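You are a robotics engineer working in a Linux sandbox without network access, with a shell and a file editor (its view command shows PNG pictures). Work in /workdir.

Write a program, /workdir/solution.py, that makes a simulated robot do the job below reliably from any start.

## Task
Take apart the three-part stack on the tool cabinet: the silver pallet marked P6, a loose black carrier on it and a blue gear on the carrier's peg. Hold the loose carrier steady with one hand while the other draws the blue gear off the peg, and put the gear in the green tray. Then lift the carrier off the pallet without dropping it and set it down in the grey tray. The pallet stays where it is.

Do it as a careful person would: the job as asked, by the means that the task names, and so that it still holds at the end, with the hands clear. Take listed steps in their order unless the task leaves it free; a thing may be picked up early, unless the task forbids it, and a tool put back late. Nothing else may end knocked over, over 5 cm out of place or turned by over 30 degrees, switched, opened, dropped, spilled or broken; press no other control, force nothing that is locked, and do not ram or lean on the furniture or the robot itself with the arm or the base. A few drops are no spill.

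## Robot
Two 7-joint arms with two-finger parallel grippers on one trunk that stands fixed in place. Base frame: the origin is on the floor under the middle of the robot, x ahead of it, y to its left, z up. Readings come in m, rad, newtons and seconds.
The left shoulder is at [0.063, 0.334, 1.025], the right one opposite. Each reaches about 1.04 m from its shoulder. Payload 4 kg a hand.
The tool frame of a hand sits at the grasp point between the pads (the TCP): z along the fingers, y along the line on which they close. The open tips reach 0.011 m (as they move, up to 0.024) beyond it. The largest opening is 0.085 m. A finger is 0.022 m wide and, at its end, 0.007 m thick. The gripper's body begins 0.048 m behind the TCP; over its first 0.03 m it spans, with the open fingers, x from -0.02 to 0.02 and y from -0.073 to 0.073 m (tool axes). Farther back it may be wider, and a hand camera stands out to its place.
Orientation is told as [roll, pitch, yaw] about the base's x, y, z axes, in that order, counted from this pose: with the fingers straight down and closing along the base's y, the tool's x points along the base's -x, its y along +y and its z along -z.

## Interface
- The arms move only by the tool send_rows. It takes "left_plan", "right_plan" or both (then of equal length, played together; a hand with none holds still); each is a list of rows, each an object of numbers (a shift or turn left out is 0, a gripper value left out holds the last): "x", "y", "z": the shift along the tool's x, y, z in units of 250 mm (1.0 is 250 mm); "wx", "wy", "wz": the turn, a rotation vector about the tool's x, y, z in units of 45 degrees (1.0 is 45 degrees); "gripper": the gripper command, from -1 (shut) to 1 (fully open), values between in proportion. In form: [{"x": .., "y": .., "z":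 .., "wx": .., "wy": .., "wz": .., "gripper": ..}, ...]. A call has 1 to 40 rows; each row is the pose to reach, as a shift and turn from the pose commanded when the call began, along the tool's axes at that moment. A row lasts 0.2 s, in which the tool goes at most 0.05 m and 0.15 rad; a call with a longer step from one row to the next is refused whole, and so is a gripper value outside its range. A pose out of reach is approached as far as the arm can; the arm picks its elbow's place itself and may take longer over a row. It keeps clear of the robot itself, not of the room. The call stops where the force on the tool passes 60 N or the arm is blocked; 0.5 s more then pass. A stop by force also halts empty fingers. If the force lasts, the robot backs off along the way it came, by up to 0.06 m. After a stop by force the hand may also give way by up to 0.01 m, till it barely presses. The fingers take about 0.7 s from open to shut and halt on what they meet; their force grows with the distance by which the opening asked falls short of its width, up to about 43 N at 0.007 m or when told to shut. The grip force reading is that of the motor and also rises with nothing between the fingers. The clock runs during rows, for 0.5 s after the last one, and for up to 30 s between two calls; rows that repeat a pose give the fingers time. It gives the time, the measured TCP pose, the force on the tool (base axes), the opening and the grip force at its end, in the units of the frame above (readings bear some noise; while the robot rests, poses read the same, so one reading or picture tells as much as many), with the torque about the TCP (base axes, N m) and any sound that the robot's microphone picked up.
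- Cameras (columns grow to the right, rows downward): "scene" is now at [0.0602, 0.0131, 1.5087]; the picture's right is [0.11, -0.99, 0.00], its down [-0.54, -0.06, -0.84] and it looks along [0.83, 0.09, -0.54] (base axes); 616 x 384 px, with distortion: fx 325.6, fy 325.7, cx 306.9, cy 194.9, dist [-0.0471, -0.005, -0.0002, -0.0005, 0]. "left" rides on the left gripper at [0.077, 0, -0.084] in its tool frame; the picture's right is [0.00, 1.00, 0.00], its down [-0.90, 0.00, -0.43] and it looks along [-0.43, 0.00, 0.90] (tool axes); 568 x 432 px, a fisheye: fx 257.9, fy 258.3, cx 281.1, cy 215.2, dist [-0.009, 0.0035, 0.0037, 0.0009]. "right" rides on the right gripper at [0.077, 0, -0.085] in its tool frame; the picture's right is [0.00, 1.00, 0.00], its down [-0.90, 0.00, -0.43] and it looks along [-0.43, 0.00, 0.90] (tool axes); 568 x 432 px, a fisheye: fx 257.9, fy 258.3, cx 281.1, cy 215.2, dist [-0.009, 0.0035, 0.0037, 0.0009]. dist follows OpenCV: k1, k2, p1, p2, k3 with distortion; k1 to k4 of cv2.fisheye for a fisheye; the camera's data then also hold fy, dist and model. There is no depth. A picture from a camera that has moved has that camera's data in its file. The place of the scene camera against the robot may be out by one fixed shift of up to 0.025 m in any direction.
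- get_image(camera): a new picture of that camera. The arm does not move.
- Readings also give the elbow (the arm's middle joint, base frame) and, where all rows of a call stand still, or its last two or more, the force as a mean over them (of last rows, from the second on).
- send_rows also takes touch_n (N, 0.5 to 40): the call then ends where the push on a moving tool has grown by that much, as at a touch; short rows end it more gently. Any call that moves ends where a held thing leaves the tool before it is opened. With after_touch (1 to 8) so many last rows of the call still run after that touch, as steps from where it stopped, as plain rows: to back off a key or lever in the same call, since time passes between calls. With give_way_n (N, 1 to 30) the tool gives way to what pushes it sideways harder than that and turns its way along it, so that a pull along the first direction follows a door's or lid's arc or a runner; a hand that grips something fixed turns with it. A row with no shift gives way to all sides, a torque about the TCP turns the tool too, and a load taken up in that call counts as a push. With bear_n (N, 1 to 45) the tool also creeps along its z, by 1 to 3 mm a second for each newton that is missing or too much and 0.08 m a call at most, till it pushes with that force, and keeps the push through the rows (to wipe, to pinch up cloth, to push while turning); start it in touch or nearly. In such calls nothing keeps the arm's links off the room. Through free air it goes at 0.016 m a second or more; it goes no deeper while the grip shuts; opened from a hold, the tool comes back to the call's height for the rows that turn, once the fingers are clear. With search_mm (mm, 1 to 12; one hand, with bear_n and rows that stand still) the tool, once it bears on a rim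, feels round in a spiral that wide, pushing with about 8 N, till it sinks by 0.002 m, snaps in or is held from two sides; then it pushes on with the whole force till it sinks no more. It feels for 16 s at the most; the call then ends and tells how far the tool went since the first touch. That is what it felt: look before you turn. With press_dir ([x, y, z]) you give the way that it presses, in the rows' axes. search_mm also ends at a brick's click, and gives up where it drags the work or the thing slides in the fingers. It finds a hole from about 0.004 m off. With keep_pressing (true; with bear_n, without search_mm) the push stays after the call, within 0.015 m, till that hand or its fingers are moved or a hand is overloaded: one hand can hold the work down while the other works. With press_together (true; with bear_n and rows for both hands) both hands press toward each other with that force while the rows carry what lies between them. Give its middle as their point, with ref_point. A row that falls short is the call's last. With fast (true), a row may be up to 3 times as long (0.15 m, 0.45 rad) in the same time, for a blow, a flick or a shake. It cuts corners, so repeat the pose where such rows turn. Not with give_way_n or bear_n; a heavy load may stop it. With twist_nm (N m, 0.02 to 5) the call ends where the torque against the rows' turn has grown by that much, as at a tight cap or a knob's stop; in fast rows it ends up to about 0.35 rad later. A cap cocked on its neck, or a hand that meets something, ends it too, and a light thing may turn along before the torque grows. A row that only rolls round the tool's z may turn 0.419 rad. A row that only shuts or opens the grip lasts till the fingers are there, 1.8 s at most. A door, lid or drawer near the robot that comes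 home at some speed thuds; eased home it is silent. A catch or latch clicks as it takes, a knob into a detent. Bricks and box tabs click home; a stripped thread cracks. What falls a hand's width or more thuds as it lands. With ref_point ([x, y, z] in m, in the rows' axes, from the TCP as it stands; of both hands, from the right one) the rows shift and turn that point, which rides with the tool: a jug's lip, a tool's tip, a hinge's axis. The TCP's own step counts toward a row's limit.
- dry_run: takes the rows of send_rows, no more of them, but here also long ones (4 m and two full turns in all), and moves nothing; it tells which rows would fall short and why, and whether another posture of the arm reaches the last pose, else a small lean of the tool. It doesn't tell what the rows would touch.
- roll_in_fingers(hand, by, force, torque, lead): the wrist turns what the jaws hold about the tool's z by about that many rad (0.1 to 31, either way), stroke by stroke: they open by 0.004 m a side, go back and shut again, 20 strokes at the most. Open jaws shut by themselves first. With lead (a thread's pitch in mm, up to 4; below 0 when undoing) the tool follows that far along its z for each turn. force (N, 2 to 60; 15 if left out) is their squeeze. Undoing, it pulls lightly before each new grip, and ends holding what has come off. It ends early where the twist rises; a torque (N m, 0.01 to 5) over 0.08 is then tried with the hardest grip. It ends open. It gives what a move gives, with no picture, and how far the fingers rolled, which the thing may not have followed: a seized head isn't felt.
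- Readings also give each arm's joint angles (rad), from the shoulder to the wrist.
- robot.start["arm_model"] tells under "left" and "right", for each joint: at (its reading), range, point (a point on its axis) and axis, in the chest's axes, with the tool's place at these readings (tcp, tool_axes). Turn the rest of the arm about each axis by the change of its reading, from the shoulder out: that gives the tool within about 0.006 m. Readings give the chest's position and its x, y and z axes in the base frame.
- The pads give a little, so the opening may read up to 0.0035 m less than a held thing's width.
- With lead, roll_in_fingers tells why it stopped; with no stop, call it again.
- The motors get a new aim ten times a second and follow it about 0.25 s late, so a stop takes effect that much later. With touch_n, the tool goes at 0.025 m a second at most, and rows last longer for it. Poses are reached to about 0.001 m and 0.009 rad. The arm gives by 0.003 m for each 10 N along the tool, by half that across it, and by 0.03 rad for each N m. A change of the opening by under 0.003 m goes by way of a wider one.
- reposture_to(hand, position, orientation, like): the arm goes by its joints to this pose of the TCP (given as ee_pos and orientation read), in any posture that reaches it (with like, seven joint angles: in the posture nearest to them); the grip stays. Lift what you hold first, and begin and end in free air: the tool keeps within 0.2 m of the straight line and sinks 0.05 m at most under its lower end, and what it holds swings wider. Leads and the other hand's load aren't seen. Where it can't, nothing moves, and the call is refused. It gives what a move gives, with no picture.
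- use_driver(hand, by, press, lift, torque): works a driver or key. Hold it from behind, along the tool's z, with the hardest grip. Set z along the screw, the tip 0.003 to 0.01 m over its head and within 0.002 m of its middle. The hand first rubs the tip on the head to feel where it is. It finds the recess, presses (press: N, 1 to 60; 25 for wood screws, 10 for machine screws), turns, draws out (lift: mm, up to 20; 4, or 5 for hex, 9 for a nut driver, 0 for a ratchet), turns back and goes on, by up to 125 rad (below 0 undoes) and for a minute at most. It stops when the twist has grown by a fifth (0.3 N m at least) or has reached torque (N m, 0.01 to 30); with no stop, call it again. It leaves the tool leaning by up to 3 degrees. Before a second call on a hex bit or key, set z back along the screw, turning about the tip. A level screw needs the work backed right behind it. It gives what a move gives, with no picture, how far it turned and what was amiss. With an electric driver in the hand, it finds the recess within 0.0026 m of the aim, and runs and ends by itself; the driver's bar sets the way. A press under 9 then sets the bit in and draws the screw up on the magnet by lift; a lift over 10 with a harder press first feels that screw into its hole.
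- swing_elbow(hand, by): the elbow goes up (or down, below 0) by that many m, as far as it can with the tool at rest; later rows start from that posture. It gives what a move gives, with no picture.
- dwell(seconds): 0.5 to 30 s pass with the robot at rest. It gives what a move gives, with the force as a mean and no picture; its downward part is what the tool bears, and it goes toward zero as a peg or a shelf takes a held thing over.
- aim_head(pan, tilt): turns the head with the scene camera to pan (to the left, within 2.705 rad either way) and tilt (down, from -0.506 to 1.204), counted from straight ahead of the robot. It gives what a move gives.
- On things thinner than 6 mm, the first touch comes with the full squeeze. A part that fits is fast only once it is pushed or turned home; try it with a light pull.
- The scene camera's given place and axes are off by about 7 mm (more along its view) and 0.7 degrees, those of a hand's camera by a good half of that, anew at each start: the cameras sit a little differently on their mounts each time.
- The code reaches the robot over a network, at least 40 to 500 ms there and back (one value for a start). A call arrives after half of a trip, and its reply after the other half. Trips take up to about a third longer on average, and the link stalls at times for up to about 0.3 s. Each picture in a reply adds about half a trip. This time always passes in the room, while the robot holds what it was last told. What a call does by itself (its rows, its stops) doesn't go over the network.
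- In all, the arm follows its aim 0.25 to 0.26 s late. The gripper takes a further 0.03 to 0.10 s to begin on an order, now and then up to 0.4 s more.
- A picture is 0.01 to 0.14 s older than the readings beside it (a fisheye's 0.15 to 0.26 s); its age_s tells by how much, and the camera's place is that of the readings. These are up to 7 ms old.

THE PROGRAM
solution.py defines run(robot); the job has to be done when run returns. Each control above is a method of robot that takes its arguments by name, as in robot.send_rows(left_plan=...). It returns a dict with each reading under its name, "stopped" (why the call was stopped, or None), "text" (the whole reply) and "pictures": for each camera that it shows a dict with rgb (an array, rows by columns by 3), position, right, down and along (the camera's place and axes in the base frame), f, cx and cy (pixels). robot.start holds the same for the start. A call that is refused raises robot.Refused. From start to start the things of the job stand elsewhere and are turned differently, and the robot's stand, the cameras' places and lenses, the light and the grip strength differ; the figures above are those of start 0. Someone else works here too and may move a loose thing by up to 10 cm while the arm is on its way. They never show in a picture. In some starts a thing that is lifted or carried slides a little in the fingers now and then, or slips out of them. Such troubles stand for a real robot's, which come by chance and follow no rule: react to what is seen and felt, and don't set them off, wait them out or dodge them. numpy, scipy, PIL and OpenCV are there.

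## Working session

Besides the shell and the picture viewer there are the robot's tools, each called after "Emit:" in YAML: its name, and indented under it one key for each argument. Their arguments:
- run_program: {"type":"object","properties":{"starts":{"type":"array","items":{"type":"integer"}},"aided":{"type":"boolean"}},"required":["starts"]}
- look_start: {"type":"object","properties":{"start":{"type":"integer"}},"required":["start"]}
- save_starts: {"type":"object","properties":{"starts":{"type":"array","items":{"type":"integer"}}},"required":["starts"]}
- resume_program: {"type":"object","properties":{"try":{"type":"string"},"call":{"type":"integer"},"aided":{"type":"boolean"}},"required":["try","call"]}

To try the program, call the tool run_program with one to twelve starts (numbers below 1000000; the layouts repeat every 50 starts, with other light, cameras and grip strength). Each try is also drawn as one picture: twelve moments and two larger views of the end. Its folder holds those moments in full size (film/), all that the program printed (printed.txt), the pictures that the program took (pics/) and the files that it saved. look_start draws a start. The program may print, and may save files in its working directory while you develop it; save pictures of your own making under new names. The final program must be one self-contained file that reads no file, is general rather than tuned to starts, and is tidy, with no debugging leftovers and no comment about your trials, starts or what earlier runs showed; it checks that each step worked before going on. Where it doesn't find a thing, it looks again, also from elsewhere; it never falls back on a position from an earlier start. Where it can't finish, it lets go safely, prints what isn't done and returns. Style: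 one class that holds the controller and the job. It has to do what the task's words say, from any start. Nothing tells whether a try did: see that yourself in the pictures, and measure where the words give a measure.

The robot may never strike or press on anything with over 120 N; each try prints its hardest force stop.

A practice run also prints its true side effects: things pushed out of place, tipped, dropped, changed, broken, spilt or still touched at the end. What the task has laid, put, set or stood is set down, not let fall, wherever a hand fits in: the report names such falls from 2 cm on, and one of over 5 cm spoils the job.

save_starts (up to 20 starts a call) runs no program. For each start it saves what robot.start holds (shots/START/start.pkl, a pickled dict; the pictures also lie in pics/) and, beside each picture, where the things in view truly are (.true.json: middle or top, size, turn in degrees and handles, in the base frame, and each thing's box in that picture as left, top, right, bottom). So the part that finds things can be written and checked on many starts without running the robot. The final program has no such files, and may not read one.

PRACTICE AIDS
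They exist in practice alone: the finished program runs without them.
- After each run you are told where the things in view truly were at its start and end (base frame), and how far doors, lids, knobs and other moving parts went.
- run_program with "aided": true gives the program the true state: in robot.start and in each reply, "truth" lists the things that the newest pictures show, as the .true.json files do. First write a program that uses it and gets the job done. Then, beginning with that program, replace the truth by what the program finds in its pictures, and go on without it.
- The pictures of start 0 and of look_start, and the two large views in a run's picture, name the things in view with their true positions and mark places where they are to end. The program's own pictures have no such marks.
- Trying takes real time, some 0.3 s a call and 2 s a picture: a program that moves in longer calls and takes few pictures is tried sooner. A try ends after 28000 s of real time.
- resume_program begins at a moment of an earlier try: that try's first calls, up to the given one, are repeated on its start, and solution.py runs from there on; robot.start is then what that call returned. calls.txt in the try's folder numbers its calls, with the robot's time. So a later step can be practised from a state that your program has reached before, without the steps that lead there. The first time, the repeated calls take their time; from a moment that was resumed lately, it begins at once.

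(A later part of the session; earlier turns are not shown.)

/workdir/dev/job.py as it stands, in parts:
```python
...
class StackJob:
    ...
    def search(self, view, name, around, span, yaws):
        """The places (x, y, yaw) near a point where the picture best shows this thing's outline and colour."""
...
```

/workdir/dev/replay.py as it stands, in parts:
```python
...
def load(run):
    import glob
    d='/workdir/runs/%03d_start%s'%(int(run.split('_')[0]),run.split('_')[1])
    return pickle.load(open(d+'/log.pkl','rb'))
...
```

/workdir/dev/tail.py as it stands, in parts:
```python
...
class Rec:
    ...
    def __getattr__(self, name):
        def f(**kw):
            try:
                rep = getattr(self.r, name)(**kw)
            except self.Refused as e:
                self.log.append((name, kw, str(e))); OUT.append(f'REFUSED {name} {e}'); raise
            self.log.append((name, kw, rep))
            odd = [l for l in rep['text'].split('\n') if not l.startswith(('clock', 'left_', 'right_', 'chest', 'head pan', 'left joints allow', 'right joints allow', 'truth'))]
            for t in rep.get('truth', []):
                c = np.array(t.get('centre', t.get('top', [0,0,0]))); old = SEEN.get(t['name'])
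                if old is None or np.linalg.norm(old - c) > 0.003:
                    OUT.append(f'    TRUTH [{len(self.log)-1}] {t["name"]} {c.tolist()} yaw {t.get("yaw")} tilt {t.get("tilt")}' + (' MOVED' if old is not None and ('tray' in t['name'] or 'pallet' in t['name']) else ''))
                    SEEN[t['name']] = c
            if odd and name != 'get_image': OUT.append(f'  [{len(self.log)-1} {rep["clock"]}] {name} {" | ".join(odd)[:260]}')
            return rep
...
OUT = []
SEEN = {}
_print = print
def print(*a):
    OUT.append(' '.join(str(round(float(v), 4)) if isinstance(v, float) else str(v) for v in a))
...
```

```bash
cd /workdir && grep -h -v -E "TRUTH|sup " runs/010_start3/out.txt | cut -c1-330; for s in 21 1 5 6 7 8 9 10 11 12 13; do echo "== $s"; grep -v -E "TRUTH|sup |force on the tool changed|^width|feel 0.0$|tab width" runs/010_start$s/out.txt | sed -E 's/^gear pick ([0-9.]+).*/gear pick \1/' | cut -c1-260 | tr '\n' ';'; echo; grep MOVED runs/010_start$s/out.txt; done
```

```text
  [21 47.0] send_rows stopped in row 11 (right hand): the force on the tool changed by as much as was asked; the commanded pose now lies on the row's line, as far along as the tool got
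tab touch 0.004
tab width 0.0321
gear pick 26.0 {'position': array([0.72120912, 0.16054252, 0.99748532]), 'heading': np.float64(-0.2576590351482609), 'tilt': np.float64(0.4537856055185257), 'gap': 0.0, 'early': np.float64(6.938893903907228e-18), 'hover': np.float64(0.08600000000000002), 'merit': np.float64(0.013359133240245156), 'room': np.float64(0.02718266480
gear feel 0.0
gear width 0.0668
width 0.0668
width 0.0668
drop green -14.7503 26.0 room 0.0272 gap 0.0 tip 0.0 early 0.0
  [42 80.5] send_rows stopped in row 26 (left hand): the force on the tool changed by as much as was asked; the commanded pose now lies on the row's line, as far along as the tool got
floor 0.0057
carrier pick 22.9159 22.0
Traceback (most recent call last):
  File "solution.py", line 713, in run
    _run(rec)
    ~~~~^^^^^
  File "solution.py", line 666, in run
    StackJob(robot).work()
    ~~~~~~~~~~~~~~~~~~~~^^
  File "solution.py", line 658, in work
    self.deliver(self.carrier_hand, self.lift_carrier(), 'grey')
                                    ~~~~~~~~~~~~~~~~~^^
  File "solution.py", line 640, in lift_carrier
    self.go(hand, *self.over(hand, pick, 0.045), 0.045)
    ~~~~~~~^^^^^^^^^^^^^^^^^^^^^^^^^^^^^^^^^^^^^^^^^^^^
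  File "solution.py", line 198, in go
    raise self.Stuck(f'the {hand} hand did not get to {np.round(position, 3)}')
<run_path>.StackJob.Stuck: the right hand did not get to [ 0.725 -0.051  1.076]

== 21
  [9] NOT SEEN right grey;tab touch 0.0044;gear pick 34.0;gear width 0.0668;drop green -6.3017 30.0 room 0.012 gap 0.024 tip -4.0 early 0.0023;floor 0.0;carrier pick 26.7495 38.0;peg width 0.0182;drop grey 14.6671 38.0 room 0.0117 gap 0.0 tip 0.0 early 0.0;floor 0.0047;
    TRUTH [1] regrind tray [0.75, -0.155, 0.995] yaw -107.0 tilt 0 MOVED
    TRUTH [2] regrind tray [0.75, -0.155, 0.964] yaw -107.0 tilt None MOVED
    TRUTH [2] regrind tray [0.75, -0.155, 0.995] yaw -107.0 tilt 0 MOVED
    TRUTH [3] regrind tray [0.75, -0.155, 0.964] yaw -107.0 tilt None MOVED
    TRUTH [3] regrind tray [0.75, -0.155, 0.995] yaw -107.0 tilt 0 MOVED
    TRUTH [4] regrind tray [0.75, -0.155, 0.964] yaw -107.0 tilt None MOVED
    TRUTH [4] regrind tray [0.75, -0.155, 0.995] yaw -107.0 tilt 0 MOVED
    TRUTH [5] regrind tray [0.75, -0.155, 0.964] yaw -107.0 tilt None MOVED
    TRUTH [5] regrind tray [0.75, -0.155, 0.995] yaw -107.0 tilt 0 MOVED
    TRUTH [6] regrind tray [0.75, -0.155, 0.964] yaw -107.0 tilt None MOVED
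    TRUTH [6] regrind tray [0.75, -0.155, 0.995] yaw -107.0 tilt 0 MOVED
    TRUTH [7] regrind tray [0.75, -0.155, 0.964] yaw -107.0 tilt None MOVED
    TRUTH [7] regrind tray [0.75, -0.155, 0.995] yaw -107.0 tilt 0 MOVED
    TRUTH [8] regrind tray [0.75, -0.155, 0.964] yaw -107.0 tilt None MOVED
    TRUTH [8] regrind tray [0.75, -0.155, 0.995] yaw -107.0 tilt 0 MOVED
    TRUTH [9] regrind tray [0.75, -0.155, 0.964] yaw -107.0 tilt None MOVED
    TRUTH [9] regrind tray [0.75, -0.155, 0.995] yaw -107.0 tilt 0 MOVED
    TRUTH [10] regrind tray [0.75, -0.155, 0.964] yaw -107.0 tilt None MOVED
    TRUTH [10] regrind tray [0.75, -0.155, 0.995] yaw -107.0 tilt 0 MOVED
    TRUTH [11] regrind tray [0.75, -0.155, 0.964] yaw -107.0 tilt None MOVED
    TRUTH [11] regrind tray [0.75, -0.155, 0.995] yaw -107.0 tilt 0 MOVED
    TRUTH [12] regrind tray [0.75, -0.155, 0.964] yaw -107.0 tilt None MOVED
    TRUTH [12] regrind tray [0.75, -0.155, 0.995] yaw -107.0 tilt 0 MOVED
    TRUTH [13] regrind tray [0.75, -0.155, 0.964] yaw -107.0 tilt None MOVED
    TRUTH [13] regrind tray [0.75, -0.155, 0.995] yaw -107.0 tilt 0 MOVED
    TRUTH [14] regrind tray [0.75, -0.155, 0.964] yaw -107.0 tilt None MOVED
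    TRUTH [14] regrind tray [0.75, -0.155, 0.995] yaw -107.0 tilt 0 MOVED
    TRUTH [15] regrind tray [0.75, -0.155, 0.964] yaw -107.0 tilt None MOVED
    TRUTH [15] regrind tray [0.75, -0.155, 0.995] yaw -107.0 tilt 0 MOVED
    TRUTH [16] regrind tray [0.75, -0.155, 0.964] yaw -107.0 tilt None MOVED
    TRUTH [16] regrind tray [0.75, -0.155, 0.995] yaw -107.0 tilt 0 MOVED
    TRUTH [17] regrind tray [0.75, -0.155, 0.964] yaw -107.0 tilt None MOVED
    TRUTH [17] regrind tray [0.75, -0.155, 0.995] yaw -107.0 tilt 0 MOVED
    TRUTH [18] regrind tray [0.75, -0.155, 0.964] yaw -107.0 tilt None MOVED
    TRUTH [18] regrind tray [0.75, -0.155, 0.995] yaw -107.0 tilt 0 MOVED
    TRUTH [19] regrind tray [0.75, -0.155, 0.964] yaw -107.0 tilt None MOVED
    TRUTH [19] regrind tray [0.75, -0.155, 0.995] yaw -107.0 tilt 0 MOVED
    TRUTH [20] regrind tray [0.75, -0.155, 0.964] yaw -107.0 tilt None MOVED
    TRUTH [20] regrind tray [0.75, -0.155, 0.995] yaw -107.0 tilt 0 MOVED
    TRUTH [21] regrind tray [0.75, -0.155, 0.964] yaw -107.0 tilt None MOVED
    TRUTH [21] regrind tray [0.75, -0.155, 0.995] yaw -107.0 tilt 0 MOVED
    TRUTH [22] regrind tray [0.75, -0.155, 0.964] yaw -107.0 tilt None MOVED
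    TRUTH [22] regrind tray [0.75, -0.155, 0.995] yaw -107.0 tilt 0 MOVED
    TRUTH [23] regrind tray [0.75, -0.155, 0.964] yaw -107.0 tilt None MOVED
    TRUTH [23] regrind tray [0.75, -0.155, 0.995] yaw -107.0 tilt 0 MOVED
    TRUTH [24] regrind tray [0.75, -0.155, 0.964] yaw -107.0 tilt None MOVED
    TRUTH [24] regrind tray [0.75, -0.155, 0.995] yaw -107.0 tilt 0 MOVED
    TRUTH [25] regrind tray [0.75, -0.155, 0.964] yaw -107.0 tilt None MOVED
    TRUTH [25] regrind tray [0.75, -0.155, 0.995] yaw -107.0 tilt 0 MOVED
    TRUTH [26] regrind tray [0.75, -0.155, 0.964] yaw -107.0 tilt None MOVED
    TRUTH [26] regrind tray [0.75, -0.155, 0.995] yaw -107.0 tilt 0 MOVED
    TRUTH [27] regrind tray [0.75, -0.155, 0.964] yaw -107.0 tilt None MOVED
    TRUTH [27] regrind tray [0.75, -0.155, 0.995] yaw -107.0 tilt 0 MOVED
    TRUTH [28] regrind tray [0.75, -0.155, 0.964] yaw -107.0 tilt None MOVED
    TRUTH [28] regrind tray [0.75, -0.155, 0.995] yaw -107.0 tilt 0 MOVED
    TRUTH [29] regrind tray [0.75, -0.155, 0.964] yaw -107.0 tilt None MOVED
    TRUTH [29] regrind tray [0.75, -0.155, 0.995] yaw -107.0 tilt 0 MOVED
    TRUTH [30] regrind tray [0.75, -0.155, 0.964] yaw -107.0 tilt None MOVED
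    TRUTH [30] regrind tray [0.75, -0.155, 0.995] yaw -107.0 tilt 0 MOVED
    TRUTH [31] regrind tray [0.75, -0.155, 0.964] yaw -107.0 tilt None MOVED
    TRUTH [31] regrind tray [0.75, -0.155, 0.995] yaw -107.0 tilt 0 MOVED
    TRUTH [32] regrind tray [0.75, -0.155, 0.964] yaw -107.0 tilt None MOVED
    TRUTH [32] regrind tray [0.75, -0.155, 0.995] yaw -107.0 tilt 0 MOVED
    TRUTH [33] regrind tray [0.75, -0.155, 0.964] yaw -107.0 tilt None MOVED
    TRUTH [33] regrind tray [0.75, -0.155, 0.995] yaw -107.0 tilt 0 MOVED
    TRUTH [34] regrind tray [0.75, -0.155, 0.964] yaw -107.0 tilt None MOVED
    TRUTH [34] regrind tray [0.75, -0.155, 0.995] yaw -107.0 tilt 0 MOVED
    TRUTH [35] regrind tray [0.75, -0.155, 0.964] yaw -107.0 tilt None MOVED
    TRUTH [35] regrind tray [0.75, -0.155, 0.995] yaw -107.0 tilt 0 MOVED
    TRUTH [36] regrind tray [0.75, -0.155, 0.964] yaw -107.0 tilt None MOVED
    TRUTH [36] regrind tray [0.75, -0.155, 0.995] yaw -107.0 tilt 0 MOVED
    TRUTH [37] regrind tray [0.75, -0.155, 0.964] yaw -107.0 tilt None MOVED
    TRUTH [37] regrind tray [0.75, -0.155, 0.995] yaw -107.0 tilt 0 MOVED
    TRUTH [38] regrind tray [0.75, -0.155, 0.964] yaw -107.0 tilt None MOVED
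    TRUTH [38] regrind tray [0.75, -0.155, 0.995] yaw -107.0 tilt 0 MOVED
    TRUTH [39] regrind tray [0.75, -0.155, 0.964] yaw -107.0 tilt None MOVED
    TRUTH [39] regrind tray [0.75, -0.155, 0.995] yaw -107.0 tilt 0 MOVED
    TRUTH [40] regrind tray [0.75, -0.155, 0.964] yaw -107.0 tilt None MOVED
    TRUTH [40] regrind tray [0.75, -0.155, 0.995] yaw -107.0 tilt 0 MOVED
    TRUTH [41] regrind tray [0.75, -0.155, 0.964] yaw -107.0 tilt None MOVED
    TRUTH [41] regrind tray [0.75, -0.155, 0.995] yaw -107.0 tilt 0 MOVED
    TRUTH [42] regrind tray [0.75, -0.155, 0.964] yaw -107.0 tilt None MOVED
    TRUTH [42] regrind tray [0.75, -0.155, 0.995] yaw -107.0 tilt 0 MOVED
    TRUTH [43] regrind tray [0.75, -0.155, 0.964] yaw -107.0 tilt None MOVED
    TRUTH [43] regrind tray [0.75, -0.155, 0.995] yaw -107.0 tilt 0 MOVED
    TRUTH [44] regrind tray [0.75, -0.155, 0.964] yaw -107.0 tilt None MOVED
    TRUTH [44] regrind tray [0.75, -0.155, 0.995] yaw -107.0 tilt 0 MOVED
    TRUTH [45] regrind tray [0.75, -0.155, 0.964] yaw -107.0 tilt None MOVED
    TRUTH [45] regrind tray [0.75, -0.155, 0.995] yaw -107.0 tilt 0 MOVED
    TRUTH [46] regrind tray [0.75, -0.155, 0.964] yaw -107.0 tilt None MOVED
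    TRUTH [46] regrind tray [0.75, -0.155, 0.995] yaw -107.0 tilt 0 MOVED
    TRUTH [47] regrind tray [0.75, -0.155, 0.964] yaw -107.0 tilt None MOVED
    TRUTH [47] regrind tray [0.75, -0.155, 0.995] yaw -107.0 tilt 0 MOVED
    TRUTH [48] regrind tray [0.75, -0.155, 0.964] yaw -107.0 tilt None MOVED
    TRUTH [48] regrind tray [0.75, -0.155, 0.995] yaw -107.0 tilt 0 MOVED
    TRUTH [49] regrind tray [0.75, -0.155, 0.964] yaw -107.0 tilt None MOVED
    TRUTH [49] regrind tray [0.75, -0.155, 0.995] yaw -107.0 tilt 0 MOVED
    TRUTH [50] regrind tray [0.75, -0.155, 0.964] yaw -107.0 tilt None MOVED
    TRUTH [50] regrind tray [0.75, -0.155, 0.995] yaw -107.0 tilt 0 MOVED
    TRUTH [51] regrind tray [0.75, -0.155, 0.964] yaw -107.0 tilt None MOVED
    TRUTH [51] regrind tray [0.75, -0.155, 0.995] yaw -107.0 tilt 0 MOVED
    TRUTH [52] regrind tray [0.75, -0.155, 0.964] yaw -107.0 tilt None MOVED
    TRUTH [52] regrind tray [0.75, -0.155, 0.995] yaw -107.0 tilt 0 MOVED
    TRUTH [53] regrind tray [0.75, -0.155, 0.964] yaw -107.0 tilt None MOVED
    TRUTH [53] regrind tray [0.75, -0.155, 0.995] yaw -107.0 tilt 0 MOVED
    TRUTH [54] regrind tray [0.75, -0.155, 0.964] yaw -107.0 tilt None MOVED
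    TRUTH [54] regrind tray [0.75, -0.155, 0.995] yaw -107.0 tilt 0 MOVED
    TRUTH [55] regrind tray [0.75, -0.155, 0.964] yaw -107.0 tilt None MOVED
    TRUTH [55] regrind tray [0.75, -0.155, 0.995] yaw -107.0 tilt 0 MOVED
    TRUTH [56] regrind tray [0.75, -0.155, 0.964] yaw -107.0 tilt None MOVED
    TRUTH [56] regrind tray [0.75, -0.155, 0.995] yaw -107.0 tilt 0 MOVED
    TRUTH [57] regrind tray [0.75, -0.155, 0.964] yaw -107.0 tilt None MOVED
    TRUTH [57] regrind tray [0.75, -0.155, 0.995] yaw -107.0 tilt 0 MOVED
    TRUTH [58] regrind tray [0.75, -0.155, 0.964] yaw -107.0 tilt None MOVED
    TRUTH [58] regrind tray [0.75, -0.155, 0.995] yaw -107.0 tilt 0 MOVED
    TRUTH [59] regrind tray [0.75, -0.155, 0.964] yaw -107.0 tilt None MOVED
    TRUTH [59] regrind tray [0.75, -0.155, 0.995] yaw -107.0 tilt 0 MOVED
    TRUTH [60] regrind tray [0.75, -0.155, 0.964] yaw -107.0 tilt None MOVED
    TRUTH [60] regrind tray [0.75, -0.155, 0.995] yaw -107.0 tilt 0 MOVED
    TRUTH [61] regrind tray [0.75, -0.155, 0.964] yaw -107.0 tilt None MOVED
    TRUTH [61] regrind tray [0.75, -0.155, 0.995] yaw -107.0 tilt 0 MOVED
    TRUTH [62] regrind tray [0.75, -0.155, 0.964] yaw -107.0 tilt None MOVED
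    TRUTH [62] regrind tray [0.75, -0.155, 0.995] yaw -107.0 tilt 0 MOVED
    TRUTH [63] regrind tray [0.75, -0.155, 0.964] yaw -107.0 tilt None MOVED
    TRUTH [63] regrind tray [0.75, -0.155, 0.995] yaw -107.0 tilt 0 MOVED
    TRUTH [64] regrind tray [0.75, -0.155, 0.964] yaw -107.0 tilt None MOVED
    TRUTH [64] regrind tray [0.75, -0.155, 0.995] yaw -107.0 tilt 0 MOVED
    TRUTH [65] regrind tray [0.75, -0.155, 0.964] yaw -107.0 tilt None MOVED
    TRUTH [65] regrind tray [0.75, -0.155, 0.995] yaw -107.0 tilt 0 MOVED
    TRUTH [66] regrind tray [0.75, -0.155, 0.964] yaw -107.0 tilt None MOVED
    TRUTH [66] regrind tray [0.75, -0.155, 0.995] yaw -107.0 tilt 0 MOVED
    TRUTH [67] regrind tray [0.75, -0.155, 0.964] yaw -107.0 tilt None MOVED
    TRUTH [67] regrind tray [0.75, -0.155, 0.995] yaw -107.0 tilt 0 MOVED
    TRUTH [68] regrind tray [0.75, -0.155, 0.964] yaw -107.0 tilt None MOVED
    TRUTH [68] regrind tray [0.75, -0.155, 0.995] yaw -107.0 tilt 0 MOVED
    TRUTH [69] regrind tray [0.75, -0.155, 0.964] yaw -107.0 tilt None MOVED
    TRUTH [69] regrind tray [0.75, -0.155, 0.995] yaw -107.0 tilt 0 MOVED
    TRUTH [70] regrind tray [0.75, -0.155, 0.964] yaw -107.0 tilt None MOVED
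    TRUTH [70] regrind tray [0.75, -0.155, 0.995] yaw -107.0 tilt 0 MOVED
    TRUTH [71] regrind tray [0.75, -0.155, 0.964] yaw -107.0 tilt None MOVED
    TRUTH [71] regrind tray [0.75, -0.155, 0.995] yaw -107.0 tilt 0 MOVED
    TRUTH [72] regrind tray [0.75, -0.155, 0.964] yaw -107.0 tilt None MOVED
    TRUTH [72] regrind tray [0.75, -0.155, 0.995] yaw -107.0 tilt 0 MOVED
    TRUTH [73] regrind tray [0.75, -0.155, 0.964] yaw -107.0 tilt None MOVED
    TRUTH [73] regrind tray [0.75, -0.155, 0.995] yaw -107.0 tilt 0 MOVED
    TRUTH [74] regrind tray [0.75, -0.155, 0.964] yaw -107.0 tilt None MOVED
    TRUTH [74] regrind tray [0.75, -0.155, 0.995] yaw -107.0 tilt 0 MOVED
    TRUTH [75] regrind tray [0.75, -0.155, 0.964] yaw -107.0 tilt None MOVED
    TRUTH [75] regrind tray [0.75, -0.155, 0.995] yaw -107.0 tilt 0 MOVED
    TRUTH [76] regrind tray [0.75, -0.155, 0.964] yaw -107.0 tilt None MOVED
    TRUTH [76] regrind tray [0.75, -0.155, 0.995] yaw -107.0 tilt 0 MOVED
== 1
  [9] NOT SEEN right grey;tab touch 0.0044;gear pick 34.0;gear width 0.0667;drop green -19.5957 34.0 room 0.0174 gap 0.0 tip 0.0 early 0.0;floor 0.0048;carrier pick 23.338 30.0;peg width 0.0178;drop grey 6.2526 30.0 room 0.014 gap 0.0 tip 0.0 early 0.0;floor 0.0041;
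    TRUTH [3] regrind tray [0.763, -0.209, 0.995] yaw -118.0 tilt 0 MOVED
    TRUTH [4] regrind tray [0.763, -0.209, 0.964] yaw -118.0 tilt None MOVED
    TRUTH [4] regrind tray [0.763, -0.209, 0.995] yaw -118.0 tilt 0 MOVED
    TRUTH [5] regrind tray [0.763, -0.209, 0.964] yaw -118.0 tilt None MOVED
    TRUTH [5] regrind tray [0.763, -0.209, 0.995] yaw -118.0 tilt 0 MOVED
    TRUTH [6] regrind tray [0.763, -0.209, 0.964] yaw -118.0 tilt None MOVED
    TRUTH [6] regrind tray [0.763, -0.209, 0.995] yaw -118.0 tilt 0 MOVED
    TRUTH [7] regrind tray [0.763, -0.209, 0.964] yaw -118.0 tilt None MOVED
    TRUTH [7] regrind tray [0.763, -0.209, 0.995] yaw -118.0 tilt 0 MOVED
    TRUTH [8] regrind tray [0.763, -0.209, 0.964] yaw -118.0 tilt None MOVED
    TRUTH [8] regrind tray [0.763, -0.209, 0.995] yaw -118.0 tilt 0 MOVED
    TRUTH [9] regrind tray [0.763, -0.209, 0.964] yaw -118.0 tilt None MOVED
    TRUTH [9] regrind tray [0.763, -0.209, 0.995] yaw -118.0 tilt 0 MOVED
    TRUTH [10] regrind tray [0.763, -0.209, 0.964] yaw -118.0 tilt None MOVED
    TRUTH [10] regrind tray [0.763, -0.209, 0.995] yaw -118.0 tilt 0 MOVED
    TRUTH [11] regrind tray [0.763, -0.209, 0.964] yaw -118.0 tilt None MOVED
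    TRUTH [11] regrind tray [0.763, -0.209, 0.995] yaw -118.0 tilt 0 MOVED
    TRUTH [12] regrind tray [0.763, -0.209, 0.964] yaw -118.0 tilt None MOVED
    TRUTH [12] regrind tray [0.763, -0.209, 0.995] yaw -118.0 tilt 0 MOVED
    TRUTH [13] regrind tray [0.763, -0.209, 0.964] yaw -118.0 tilt None MOVED
< truncated lines 205-1301 >
...y [0.864, -0.157, 0.964] yaw -168.0 tilt None MOVED
    TRUTH [17] regrind tray [0.864, -0.157, 0.995] yaw -168.0 tilt 0 MOVED
    TRUTH [18] regrind tray [0.864, -0.157, 0.964] yaw -168.0 tilt None MOVED
    TRUTH [18] regrind tray [0.864, -0.157, 0.995] yaw -168.0 tilt 0 MOVED
    TRUTH [19] regrind tray [0.864, -0.157, 0.964] yaw -168.0 tilt None MOVED
    TRUTH [19] regrind tray [0.864, -0.157, 0.995] yaw -168.0 tilt 0 MOVED
    TRUTH [20] regrind tray [0.864, -0.157, 0.964] yaw -168.0 tilt None MOVED
    TRUTH [20] regrind tray [0.864, -0.157, 0.995] yaw -168.0 tilt 0 MOVED
    TRUTH [21] regrind tray [0.864, -0.157, 0.964] yaw -168.0 tilt None MOVED
    TRUTH [21] regrind tray [0.864, -0.157, 0.995] yaw -168.0 tilt 0 MOVED
    TRUTH [22] regrind tray [0.864, -0.157, 0.964] yaw -168.0 tilt None MOVED
    TRUTH [22] regrind tray [0.864, -0.157, 0.995] yaw -168.0 tilt 0 MOVED
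    TRUTH [23] regrind tray [0.864, -0.157, 0.964] yaw -168.0 tilt None MOVED
    TRUTH [23] regrind tray [0.864, -0.157, 0.995] yaw -168.0 tilt 0 MOVED
    TRUTH [24] regrind tray [0.864, -0.157, 0.964] yaw -168.0 tilt None MOVED
    TRUTH [24] regrind tray [0.864, -0.157, 0.995] yaw -168.0 tilt 0 MOVED
    TRUTH [25] regrind tray [0.864, -0.157, 0.964] yaw -168.0 tilt None MOVED
    TRUTH [25] regrind tray [0.864, -0.157, 0.995] yaw -168.0 tilt 0 MOVED
    TRUTH [26] regrind tray [0.864, -0.157, 0.964] yaw -168.0 tilt None MOVED
    TRUTH [26] regrind tray [0.864, -0.157, 0.995] yaw -168.0 tilt 0 MOVED
    TRUTH [27] regrind tray [0.864, -0.157, 0.964] yaw -168.0 tilt None MOVED
    TRUTH [27] regrind tray [0.864, -0.157, 0.995] yaw -168.0 tilt 0 MOVED
    TRUTH [28] regrind tray [0.864, -0.157, 0.964] yaw -168.0 tilt None MOVED
    TRUTH [28] regrind tray [0.864, -0.157, 0.995] yaw -168.0 tilt 0 MOVED
    TRUTH [29] regrind tray [0.864, -0.157, 0.964] yaw -168.0 tilt None MOVED
    TRUTH [29] regrind tray [0.864, -0.157, 0.995] yaw -168.0 tilt 0 MOVED
    TRUTH [30] regrind tray [0.864, -0.157, 0.964] yaw -168.0 tilt None MOVED
    TRUTH [30] regrind tray [0.864, -0.157, 0.995] yaw -168.0 tilt 0 MOVED
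    TRUTH [31] regrind tray [0.864, -0.157, 0.964] yaw -168.0 tilt None MOVED
    TRUTH [31] regrind tray [0.864, -0.157, 0.995] yaw -168.0 tilt 0 MOVED
    TRUTH [32] regrind tray [0.864, -0.157, 0.964] yaw -168.0 tilt None MOVED
    TRUTH [32] regrind tray [0.864, -0.157, 0.995] yaw -168.0 tilt 0 MOVED
    TRUTH [33] regrind tray [0.864, -0.157, 0.964] yaw -168.0 tilt None MOVED
    TRUTH [33] regrind tray [0.864, -0.157, 0.995] yaw -168.0 tilt 0 MOVED
    TRUTH [34] regrind tray [0.864, -0.157, 0.964] yaw -168.0 tilt None MOVED
    TRUTH [34] regrind tray [0.864, -0.157, 0.995] yaw -168.0 tilt 0 MOVED
    TRUTH [35] regrind tray [0.864, -0.157, 0.964] yaw -168.0 tilt None MOVED
    TRUTH [35] regrind tray [0.864, -0.157, 0.995] yaw -168.0 tilt 0 MOVED
    TRUTH [36] regrind tray [0.864, -0.157, 0.964] yaw -168.0 tilt None MOVED
    TRUTH [36] regrind tray [0.864, -0.157, 0.995] yaw -168.0 tilt 0 MOVED
    TRUTH [37] regrind tray [0.864, -0.157, 0.964] yaw -168.0 tilt None MOVED
    TRUTH [37] regrind tray [0.864, -0.157, 0.995] yaw -168.0 tilt 0 MOVED
    TRUTH [38] regrind tray [0.864, -0.157, 0.964] yaw -168.0 tilt None MOVED
    TRUTH [38] regrind tray [0.864, -0.157, 0.995] yaw -168.0 tilt 0 MOVED
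    TRUTH [39] regrind tray [0.864, -0.157, 0.964] yaw -168.0 tilt None MOVED
    TRUTH [39] regrind tray [0.864, -0.157, 0.995] yaw -168.0 tilt 0 MOVED
    TRUTH [40] regrind tray [0.864, -0.157, 0.964] yaw -168.0 tilt None MOVED
    TRUTH [40] regrind tray [0.864, -0.157, 0.995] yaw -168.0 tilt 0 MOVED
    TRUTH [41] regrind tray [0.864, -0.157, 0.964] yaw -168.0 tilt None MOVED
    TRUTH [41] regrind tray [0.864, -0.157, 0.995] yaw -168.0 tilt 0 MOVED
    TRUTH [42] regrind tray [0.864, -0.157, 0.964] yaw -168.0 tilt None MOVED
    TRUTH [42] regrind tray [0.864, -0.157, 0.995] yaw -168.0 tilt 0 MOVED
    TRUTH [43] regrind tray [0.864, -0.157, 0.964] yaw -168.0 tilt None MOVED
    TRUTH [43] regrind tray [0.864, -0.157, 0.995] yaw -168.0 tilt 0 MOVED
    TRUTH [44] regrind tray [0.864, -0.157, 0.964] yaw -168.0 tilt None MOVED
    TRUTH [44] regrind tray [0.864, -0.157, 0.995] yaw -168.0 tilt 0 MOVED
    TRUTH [45] regrind tray [0.864, -0.157, 0.964] yaw -168.0 tilt None MOVED
    TRUTH [45] regrind tray [0.864, -0.157, 0.995] yaw -168.0 tilt 0 MOVED
    TRUTH [46] regrind tray [0.864, -0.157, 0.964] yaw -168.0 tilt None MOVED
    TRUTH [46] regrind tray [0.864, -0.157, 0.995] yaw -168.0 tilt 0 MOVED
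    TRUTH [47] regrind tray [0.864, -0.157, 0.964] yaw -168.0 tilt None MOVED
    TRUTH [47] regrind tray [0.864, -0.157, 0.995] yaw -168.0 tilt 0 MOVED
    TRUTH [48] regrind tray [0.864, -0.157, 0.964] yaw -168.0 tilt None MOVED
    TRUTH [48] regrind tray [0.864, -0.157, 0.995] yaw -168.0 tilt 0 MOVED
    TRUTH [49] regrind tray [0.864, -0.157, 0.964] yaw -168.0 tilt None MOVED
    TRUTH [49] regrind tray [0.864, -0.157, 0.995] yaw -168.0 tilt 0 MOVED
    TRUTH [50] regrind tray [0.864, -0.157, 0.964] yaw -168.0 tilt None MOVED
    TRUTH [50] regrind tray [0.864, -0.157, 0.995] yaw -168.0 tilt 0 MOVED
    TRUTH [51] regrind tray [0.864, -0.157, 0.964] yaw -168.0 tilt None MOVED
    TRUTH [51] regrind tray [0.864, -0.157, 0.995] yaw -168.0 tilt 0 MOVED
    TRUTH [52] regrind tray [0.864, -0.157, 0.964] yaw -168.0 tilt None MOVED
    TRUTH [52] regrind tray [0.864, -0.157, 0.995] yaw -168.0 tilt 0 MOVED
    TRUTH [53] regrind tray [0.864, -0.157, 0.964] yaw -168.0 tilt None MOVED
    TRUTH [53] regrind tray [0.864, -0.157, 0.995] yaw -168.0 tilt 0 MOVED
    TRUTH [54] regrind tray [0.864, -0.157, 0.964] yaw -168.0 tilt None MOVED
    TRUTH [54] regrind tray [0.864, -0.157, 0.995] yaw -168.0 tilt 0 MOVED
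    TRUTH [55] regrind tray [0.864, -0.157, 0.964] yaw -168.0 tilt None MOVED
    TRUTH [55] regrind tray [0.864, -0.157, 0.995] yaw -168.0 tilt 0 MOVED
    TRUTH [56] regrind tray [0.864, -0.157, 0.964] yaw -168.0 tilt None MOVED
    TRUTH [56] regrind tray [0.864, -0.157, 0.995] yaw -168.0 tilt 0 MOVED
    TRUTH [74] regrind tray [0.864, -0.157, 0.964] yaw -168.0 tilt None MOVED
    TRUTH [74] regrind tray [0.864, -0.157, 0.995] yaw -168.0 tilt 0 MOVED
    TRUTH [75] regrind tray [0.864, -0.157, 0.964] yaw -168.0 tilt None MOVED
== 13
  [9] NOT SEEN right grey;tab touch 0.0043;gear pick 26.0;gear width 0.0668;drop green -52.9392 26.0 room 0.0124 gap 0.0 tip 0.0 early 0.0;floor 0.0057;carrier pick 41.5899 26.0;peg width 0.0177;drop grey -11.9742 26.0 room 0.0126 gap 0.0 tip 0.0 early 0.0;floor 0.0047;
    TRUTH [9] regrind tray [0.687, -0.155, 0.964] yaw -4.0 tilt None MOVED
    TRUTH [9] regrind tray [0.687, -0.155, 0.995] yaw -4.0 tilt 0 MOVED
    TRUTH [10] regrind tray [0.687, -0.155, 0.964] yaw -4.0 tilt None MOVED
    TRUTH [10] regrind tray [0.687, -0.155, 0.995] yaw -4.0 tilt 0 MOVED
    TRUTH [11] regrind tray [0.687, -0.155, 0.964] yaw -4.0 tilt None MOVED
    TRUTH [11] regrind tray [0.687, -0.155, 0.995] yaw -4.0 tilt 0 MOVED
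    TRUTH [12] regrind tray [0.687, -0.155, 0.964] yaw -4.0 tilt None MOVED
    TRUTH [12] regrind tray [0.687, -0.155, 0.995] yaw -4.0 tilt 0 MOVED
    TRUTH [13] regrind tray [0.687, -0.155, 0.964] yaw -4.0 tilt None MOVED
    TRUTH [13] regrind tray [0.687, -0.155, 0.995] yaw -4.0 tilt 0 MOVED
    TRUTH [14] regrind tray [0.687, -0.155, 0.964] yaw -4.0 tilt None MOVED
    TRUTH [14] regrind tray [0.687, -0.155, 0.995] yaw -4.0 tilt 0 MOVED
    TRUTH [15] regrind tray [0.687, -0.155, 0.964] yaw -4.0 tilt None MOVED
    TRUTH [15] regrind tray [0.687, -0.155, 0.995] yaw -4.0 tilt 0 MOVED
    TRUTH [16] regrind tray [0.687, -0.155, 0.964] yaw -4.0 tilt None MOVED
    TRUTH [16] regrind tray [0.687, -0.155, 0.995] yaw -4.0 tilt 0 MOVED
    TRUTH [17] regrind tray [0.687, -0.155, 0.964] yaw -4.0 tilt None MOVED
    TRUTH [17] regrind tray [0.687, -0.155, 0.995] yaw -4.0 tilt 0 MOVED
    TRUTH [18] regrind tray [0.687, -0.155, 0.964] yaw -4.0 tilt None MOVED
    TRUTH [18] regrind tray [0.687, -0.155, 0.995] yaw -4.0 tilt 0 MOVED
    TRUTH [19] regrind tray [0.687, -0.155, 0.964] yaw -4.0 tilt None MOVED
    TRUTH [19] regrind tray [0.687, -0.155, 0.995] yaw -4.0 tilt 0 MOVED
    TRUTH [20] regrind tray [0.687, -0.155, 0.964] yaw -4.0 tilt None MOVED
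    TRUTH [20] regrind tray [0.687, -0.155, 0.995] yaw -4.0 tilt 0 MOVED
    TRUTH [21] regrind tray [0.687, -0.155, 0.964] yaw -4.0 tilt None MOVED
    TRUTH [21] regrind tray [0.687, -0.155, 0.995] yaw -4.0 tilt 0 MOVED
    TRUTH [22] regrind tray [0.687, -0.155, 0.964] yaw -4.0 tilt None MOVED
    TRUTH [22] regrind tray [0.687, -0.155, 0.995] yaw -4.0 tilt 0 MOVED
    TRUTH [23] regrind tray [0.687, -0.155, 0.964] yaw -4.0 tilt None MOVED
    TRUTH [23] regrind tray [0.687, -0.155, 0.995] yaw -4.0 tilt 0 MOVED
    TRUTH [24] regrind tray [0.687, -0.155, 0.964] yaw -4.0 tilt None MOVED
    TRUTH [24] regrind tray [0.687, -0.155, 0.995] yaw -4.0 tilt 0 MOVED
    TRUTH [25] regrind tray [0.687, -0.155, 0.964] yaw -4.0 tilt None MOVED
    TRUTH [25] regrind tray [0.687, -0.155, 0.995] yaw -4.0 tilt 0 MOVED
    TRUTH [26] regrind tray [0.687, -0.155, 0.964] yaw -4.0 tilt None MOVED
    TRUTH [26] regrind tray [0.687, -0.155, 0.995] yaw -4.0 tilt 0 MOVED
    TRUTH [27] regrind tray [0.687, -0.155, 0.964] yaw -4.0 tilt None MOVED
    TRUTH [27] regrind tray [0.687, -0.155, 0.995] yaw -4.0 tilt 0 MOVED
    TRUTH [28] regrind tray [0.687, -0.155, 0.964] yaw -4.0 tilt None MOVED
    TRUTH [28] regrind tray [0.687, -0.155, 0.995] yaw -4.0 tilt 0 MOVED
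    TRUTH [29] regrind tray [0.687, -0.155, 0.964] yaw -4.0 tilt None MOVED
    TRUTH [29] regrind tray [0.687, -0.155, 0.995] yaw -4.0 tilt 0 MOVED
    TRUTH [30] regrind tray [0.687, -0.155, 0.964] yaw -4.0 tilt None MOVED
    TRUTH [30] regrind tray [0.687, -0.155, 0.995] yaw -4.0 tilt 0 MOVED
    TRUTH [31] regrind tray [0.687, -0.155, 0.964] yaw -4.0 tilt None MOVED
    TRUTH [31] regrind tray [0.687, -0.155, 0.995] yaw -4.0 tilt 0 MOVED
    TRUTH [32] regrind tray [0.687, -0.155, 0.964] yaw -4.0 tilt None MOVED
    TRUTH [32] regrind tray [0.687, -0.155, 0.995] yaw -4.0 tilt 0 MOVED
    TRUTH [33] regrind tray [0.687, -0.155, 0.964] yaw -4.0 tilt None MOVED
    TRUTH [33] regrind tray [0.687, -0.155, 0.995] yaw -4.0 tilt 0 MOVED
    TRUTH [34] regrind tray [0.687, -0.155, 0.964] yaw -4.0 tilt None MOVED
    TRUTH [34] regrind tray [0.687, -0.155, 0.995] yaw -4.0 tilt 0 MOVED
    TRUTH [35] regrind tray [0.687, -0.155, 0.964] yaw -4.0 tilt None MOVED
    TRUTH [35] regrind tray [0.687, -0.155, 0.995] yaw -4.0 tilt 0 MOVED
    TRUTH [36] regrind tray [0.687, -0.155, 0.964] yaw -4.0 tilt None MOVED
    TRUTH [36] regrind tray [0.687, -0.155, 0.995] yaw -4.0 tilt 0 MOVED
    TRUTH [37] regrind tray [0.687, -0.155, 0.964] yaw -4.0 tilt None MOVED
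    TRUTH [37] regrind tray [0.687, -0.155, 0.995] yaw -4.0 tilt 0 MOVED
    TRUTH [38] regrind tray [0.687, -0.155, 0.964] yaw -4.0 tilt None MOVED
    TRUTH [38] regrind tray [0.687, -0.155, 0.995] yaw -4.0 tilt 0 MOVED
    TRUTH [39] regrind tray [0.687, -0.155, 0.964] yaw -4.0 tilt None MOVED
    TRUTH [39] regrind tray [0.687, -0.155, 0.995] yaw -4.0 tilt 0 MOVED
    TRUTH [40] regrind tray [0.687, -0.155, 0.964] yaw -4.0 tilt None MOVED
    TRUTH [40] regrind tray [0.687, -0.155, 0.995] yaw -4.0 tilt 0 MOVED
    TRUTH [41] regrind tray [0.687, -0.155, 0.964] yaw -4.0 tilt None MOVED
    TRUTH [41] regrind tray [0.687, -0.155, 0.995] yaw -4.0 tilt 0 MOVED
    TRUTH [42] regrind tray [0.687, -0.155, 0.964] yaw -4.0 tilt None MOVED
    TRUTH [42] regrind tray [0.687, -0.155, 0.995] yaw -4.0 tilt 0 MOVED
    TRUTH [43] regrind tray [0.687, -0.155, 0.964] yaw -4.0 tilt None MOVED
    TRUTH [43] regrind tray [0.687, -0.155, 0.995] yaw -4.0 tilt 0 MOVED
    TRUTH [44] regrind tray [0.687, -0.155, 0.964] yaw -4.0 tilt None MOVED
    TRUTH [44] regrind tray [0.687, -0.155, 0.995] yaw -4.0 tilt 0 MOVED
    TRUTH [45] regrind tray [0.687, -0.155, 0.964] yaw -4.0 tilt None MOVED
    TRUTH [45] regrind tray [0.687, -0.155, 0.995] yaw -4.0 tilt 0 MOVED
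    TRUTH [46] regrind tray [0.687, -0.155, 0.964] yaw -4.0 tilt None MOVED
    TRUTH [46] regrind tray [0.687, -0.155, 0.995] yaw -4.0 tilt 0 MOVED
    TRUTH [47] regrind tray [0.687, -0.155, 0.964] yaw -4.0 tilt None MOVED
    TRUTH [47] regrind tray [0.687, -0.155, 0.995] yaw -4.0 tilt 0 MOVED
    TRUTH [48] regrind tray [0.687, -0.155, 0.964] yaw -4.0 tilt None MOVED
    TRUTH [48] regrind tray [0.687, -0.155, 0.995] yaw -4.0 tilt 0 MOVED
    TRUTH [49] regrind tray [0.687, -0.155, 0.964] yaw -4.0 tilt None MOVED
    TRUTH [49] regrind tray [0.687, -0.155, 0.995] yaw -4.0 tilt 0 MOVED
    TRUTH [50] regrind tray [0.687, -0.155, 0.964] yaw -4.0 tilt None MOVED
    TRUTH [50] regrind tray [0.687, -0.155, 0.995] yaw -4.0 tilt 0 MOVED
    TRUTH [51] regrind tray [0.687, -0.155, 0.964] yaw -4.0 tilt None MOVED
    TRUTH [51] regrind tray [0.687, -0.155, 0.995] yaw -4.0 tilt 0 MOVED
    TRUTH [52] regrind tray [0.687, -0.155, 0.964] yaw -4.0 tilt None MOVED
    TRUTH [52] regrind tray [0.687, -0.155, 0.995] yaw -4.0 tilt 0 MOVED
    TRUTH [53] regrind tray [0.687, -0.155, 0.964] yaw -4.0 tilt None MOVED
    TRUTH [53] regrind tray [0.687, -0.155, 0.995] yaw -4.0 tilt 0 MOVED
    TRUTH [57] regrind tray [0.687, -0.155, 0.964] yaw -4.0 tilt None MOVED
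    TRUTH [57] regrind tray [0.687, -0.155, 0.995] yaw -4.0 tilt 0 MOVED
    TRUTH [58] regrind tray [0.687, -0.155, 0.964] yaw -4.0 tilt None MOVED
    TRUTH [58] regrind tray [0.687, -0.155, 0.995] yaw -4.0 tilt 0 MOVED
    TRUTH [59] regrind tray [0.687, -0.155, 0.964] yaw -4.0 tilt None MOVED
    TRUTH [59] regrind tray [0.687, -0.155, 0.995] yaw -4.0 tilt 0 MOVED
    TRUTH [60] regrind tray [0.687, -0.155, 0.964] yaw -4.0 tilt None MOVED
    TRUTH [60] regrind tray [0.687, -0.155, 0.995] yaw -4.0 tilt 0 MOVED
    TRUTH [61] regrind tray [0.687, -0.155, 0.964] yaw -4.0 tilt None MOVED
    TRUTH [61] regrind tray [0.687, -0.155, 0.995] yaw -4.0 tilt 0 MOVED
    TRUTH [62] regrind tray [0.687, -0.155, 0.964] yaw -4.0 tilt None MOVED
    TRUTH [62] regrind tray [0.687, -0.155, 0.995] yaw -4.0 tilt 0 MOVED
    TRUTH [63] regrind tray [0.687, -0.155, 0.964] yaw -4.0 tilt None MOVED
    TRUTH [63] regrind tray [0.687, -0.155, 0.995] yaw -4.0 tilt 0 MOVED
    TRUTH [64] regrind tray [0.687, -0.155, 0.964] yaw -4.0 tilt None MOVED
    TRUTH [64] regrind tray [0.687, -0.155, 0.995] yaw -4.0 tilt 0 MOVED
    TRUTH [74] regrind tray [0.687, -0.155, 0.964] yaw -4.0 tilt None MOVED
    TRUTH [74] regrind tray [0.687, -0.155, 0.995] yaw -4.0 tilt 0 MOVED
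    TRUTH [75] regrind tray [0.687, -0.155, 0.964] yaw -4.0 tilt None MOVED
    TRUTH [75] regrind tray [0.687, -0.155, 0.995] yaw -4.0 tilt 0 MOVED
    TRUTH [76] regrind tray [0.687, -0.155, 0.964] yaw -4.0 tilt None MOVED
    TRUTH [76] regrind tray [0.687, -0.155, 0.995] yaw -4.0 tilt 0 MOVED
```

```bash
cd /workdir && python3 - <<'E'
s=open('dev/tail.py').read()
a=s.index("            for t in rep.get('truth'"); b=s.index("            if odd and name")
s=s[:a]+s[b:]
open('dev/tail.py','w').write(s.replace("SEEN = {}\n",""))
E
cat > dev/summ.py <<'E'
import sys,glob,pickle,re,numpy as np
KEY={'gear carrier':'carrier','12-tooth trial gear':'gear','conveyor pallet':'pallet','passed-parts tray':'green','regrind tray':'grey','10-tooth gear':'white'}
def summ(d,full=False):
    log,ev=pickle.load(open(d+'/log.pkl','rb')); seen={}; out=[]
    for i,(n,k,rep) in enumerate(log):
        if not isinstance(rep,dict): continue
        for t in rep.get('truth',[]):
            key=KEY.get(t['name'])
            if key and 'centre' in t:
                c=np.array(t['centre'])
                if key in seen and np.linalg.norm(c-seen[key])>0.004 and (full or key not in('gear','carrier')): out.append(f'MOVED[{i}] {key} {seen[key]}->{c} yaw {t["yaw"]} tilt {t["tilt"]}')
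                seen[key]=c
    for l in open(d+'/out.txt'):
        l=l.rstrip()
        if re.search(r'TRUTH|sup |force on the tool changed|^width|feel 0.0$|tab width 0.03[12]|gear width 0.06[67]|peg width 0.01[78]|\[9\] NOT SEEN right grey|^  File|^    ',l): continue
        out.append(re.sub(r'^gear pick ([0-9.]+).*',r'gear pick \1',l)[:230])
    print(d.split('/')[-1],'|','; '.join(out)[:1500])
if __name__=='__main__':
    for d in sorted(glob.glob('/workdir/runs/%03d_start%s'%(int(sys.argv[1]),sys.argv[2] if len(sys.argv)>2 else '*'))): summ(d,len(sys.argv)>3)
E
python3 dev/summ.py 10; python3 - <<'E'
import pickle,numpy as np
log,ev=pickle.load(open('/workdir/runs/010_start3/log.pkl','rb'))
for n,k,rep in log[-5:]:
    if n!='get_image': print(n,len(k.get('right_plan',[])),{a:b for a,b in rep.items() if a.startswith('right_') and 'force' not in a and 'torque' not in a}, [l for l in rep['text'].split('\n') if 'allow' in l and 'right' in l])
E
```

```text
010_start1 | tab touch 0.0044; gear pick 34.0; drop green -19.5957 34.0 room 0.0174 gap 0.0 tip 0.0 early 0.0; floor 0.0048; carrier pick 23.338 30.0; drop grey 6.2526 30.0 room 0.014 gap 0.0 tip 0.0 early 0.0; floor 0.0041
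010_start10 | tab touch 0.0041; gear pick 26.0; drop green -43.3637 26.0 room 0.0128 gap 0.0 tip 0.0 early 0.0; floor 0.0063; carrier pick 29.7945 26.0; drop grey 10.0633 26.0 room 0.0152 gap 0.0 tip 0.0 early 0.0; floor 0.0057
010_start11 | tab touch 0.0048; gear pick 26.0; drop green -55.0835 26.0 room 0.012 gap 0.0 tip 0.0 early 0.0; floor 0.005; carrier pick 23.1388 22.0; drop grey 6.5074 22.0 room 0.0144 gap 0.0 tip 0.0 early 0.0; floor 0.0051
010_start12 | tab touch 0.004; gear pick 26.0; drop green -50.4202 26.0 room 0.0139 gap 0.0 tip 0.0 early 0.0; floor 0.0045; carrier pick 52.0797 34.0; drop grey -11.5393 34.0 room 0.0127 gap 0.0 tip 0.0 early 0.0; floor 0.0053
010_start13 | tab touch 0.0043; gear pick 26.0; drop green -52.9392 26.0 room 0.0124 gap 0.0 tip 0.0 early 0.0; floor 0.0057; carrier pick 41.5899 26.0; drop grey -11.9742 26.0 room 0.0126 gap 0.0 tip 0.0 early 0.0; floor 0.0047
010_start21 | tab touch 0.0044; gear pick 34.0; drop green -6.3017 30.0 room 0.012 gap 0.024 tip -4.0 early 0.0023; floor 0.0; carrier pick 26.7495 38.0; drop grey 14.6671 38.0 room 0.0117 gap 0.0 tip 0.0 early 0.0; floor 0.0047
010_start3 | tab touch 0.004; gear pick 26.0; drop green -14.7503 26.0 room 0.0272 gap 0.0 tip 0.0 early 0.0; floor 0.0057; carrier pick 22.9159 22.0; Traceback (most recent call last):; <run_path>.StackJob.Stuck: the right hand did not get to [ 0.725 -0.051  1.076]; 
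010_start5 | tab touch 0.0041; gear pick 32.0;   [40] NOT SEEN left green; drop green -10.2173 32.0 room 0.0193 gap 0.0 tip 0.0 early 0.0; floor 0.005;   [47] NOT SEEN left green; carrier pick 50.0398 34.0; drop grey -11.8817 34.0 room 0.0121 gap 0.0 tip 0.0 early 0.0; floor 0.0049
010_start6 | tab touch 0.0038; gear pick 26.0; drop green -57.0161 26.0 room 0.013 gap 0.0 tip 0.0 early 0.0; floor 0.0046;   [46] NOT SEEN left green; carrier pick 27.4402 26.0; drop grey 25.1886 26.0 room 0.0168 gap 0.0 tip 0.0 early 0.0; floor 0.0064
010_start7 | tab touch 0.0042; gear pick 26.0; drop green -6.0632 26.0 room 0.0273 gap 0.0 tip 0.0 early 0.0; floor 0.0059; carrier pick 26.6834 26.0; drop grey 7.6061 26.0 room 0.0141 gap 0.0 tip 0.0 early 0.0; floor 0.0055
010_start8 | tab touch 0.0044; gear pick 36.0; drop green -36.6866 36.0 room 0.006 gap 0.014 tip 0.0 early 0.0; floor 0.0; carrier pick 21.2182 34.0; drop grey -1.2104 34.0 room 0.0114 gap 0.0 tip 0.0 early 0.0; floor 0.0059
010_start9 | tab touch 0.0048; gear pick 26.0; drop green -45.0885 26.0 room 0.0125 gap 0.0 tip 0.0 early 0.0; floor 0.0056; carrier pick 28.8827 30.0; drop grey 20.7836 30.0 room 0.0129 gap 0.0 tip 0.0 early 0.0; floor 0.0049
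reposture_to 0 {'right_ee_pos': [0.6451, -0.0817, 1.1472], 'right_orientation': [-0.002, 0.733, -2.742], 'right_width': 0.05, 'right_joint angles': [0.227, 0.297, -0.237, 1.445, 0.136, 0.677, -0.101], 'right_elbow': [0.1826, -0.3087, 1.4268]} []
dwell 0 {'right_ee_pos': [0.6451, -0.0816, 1.1475], 'right_orientation': [-0.002, 0.733, -2.742], 'right_width': 0.05, 'right_joint angles': [0.227, 0.297, -0.237, 1.443, 0.136, 0.677, -0.101], 'right_elbow': [0.1826, -0.3087, 1.4268]} []
dwell 0 {'right_ee_pos': [0.6451, -0.0816, 1.1475], 'right_orientation': [-0.002, 0.733, -2.742], 'right_width': 0.05, 'right_joint angles': [0.227, 0.297, -0.237, 1.443, 0.136, 0.677, -0.101], 'right_elbow': [0.1826, -0.3087, 1.4268]} []
send_rows 5 {'right_ee_pos': [0.7228, -0.048, 1.0726], 'right_orientation': [-0.003, 0.386, -2.742], 'right_width': 0.0446, 'right_joint angles': [0.333, 0.775, -0.197, 0.702, 0.161, 1.29, -0.063], 'right_elbow': [0.34, -0.2365, 1.3272]} ["right joints allow a turn about the tool's z of: [3.142, -3.316]"]
```

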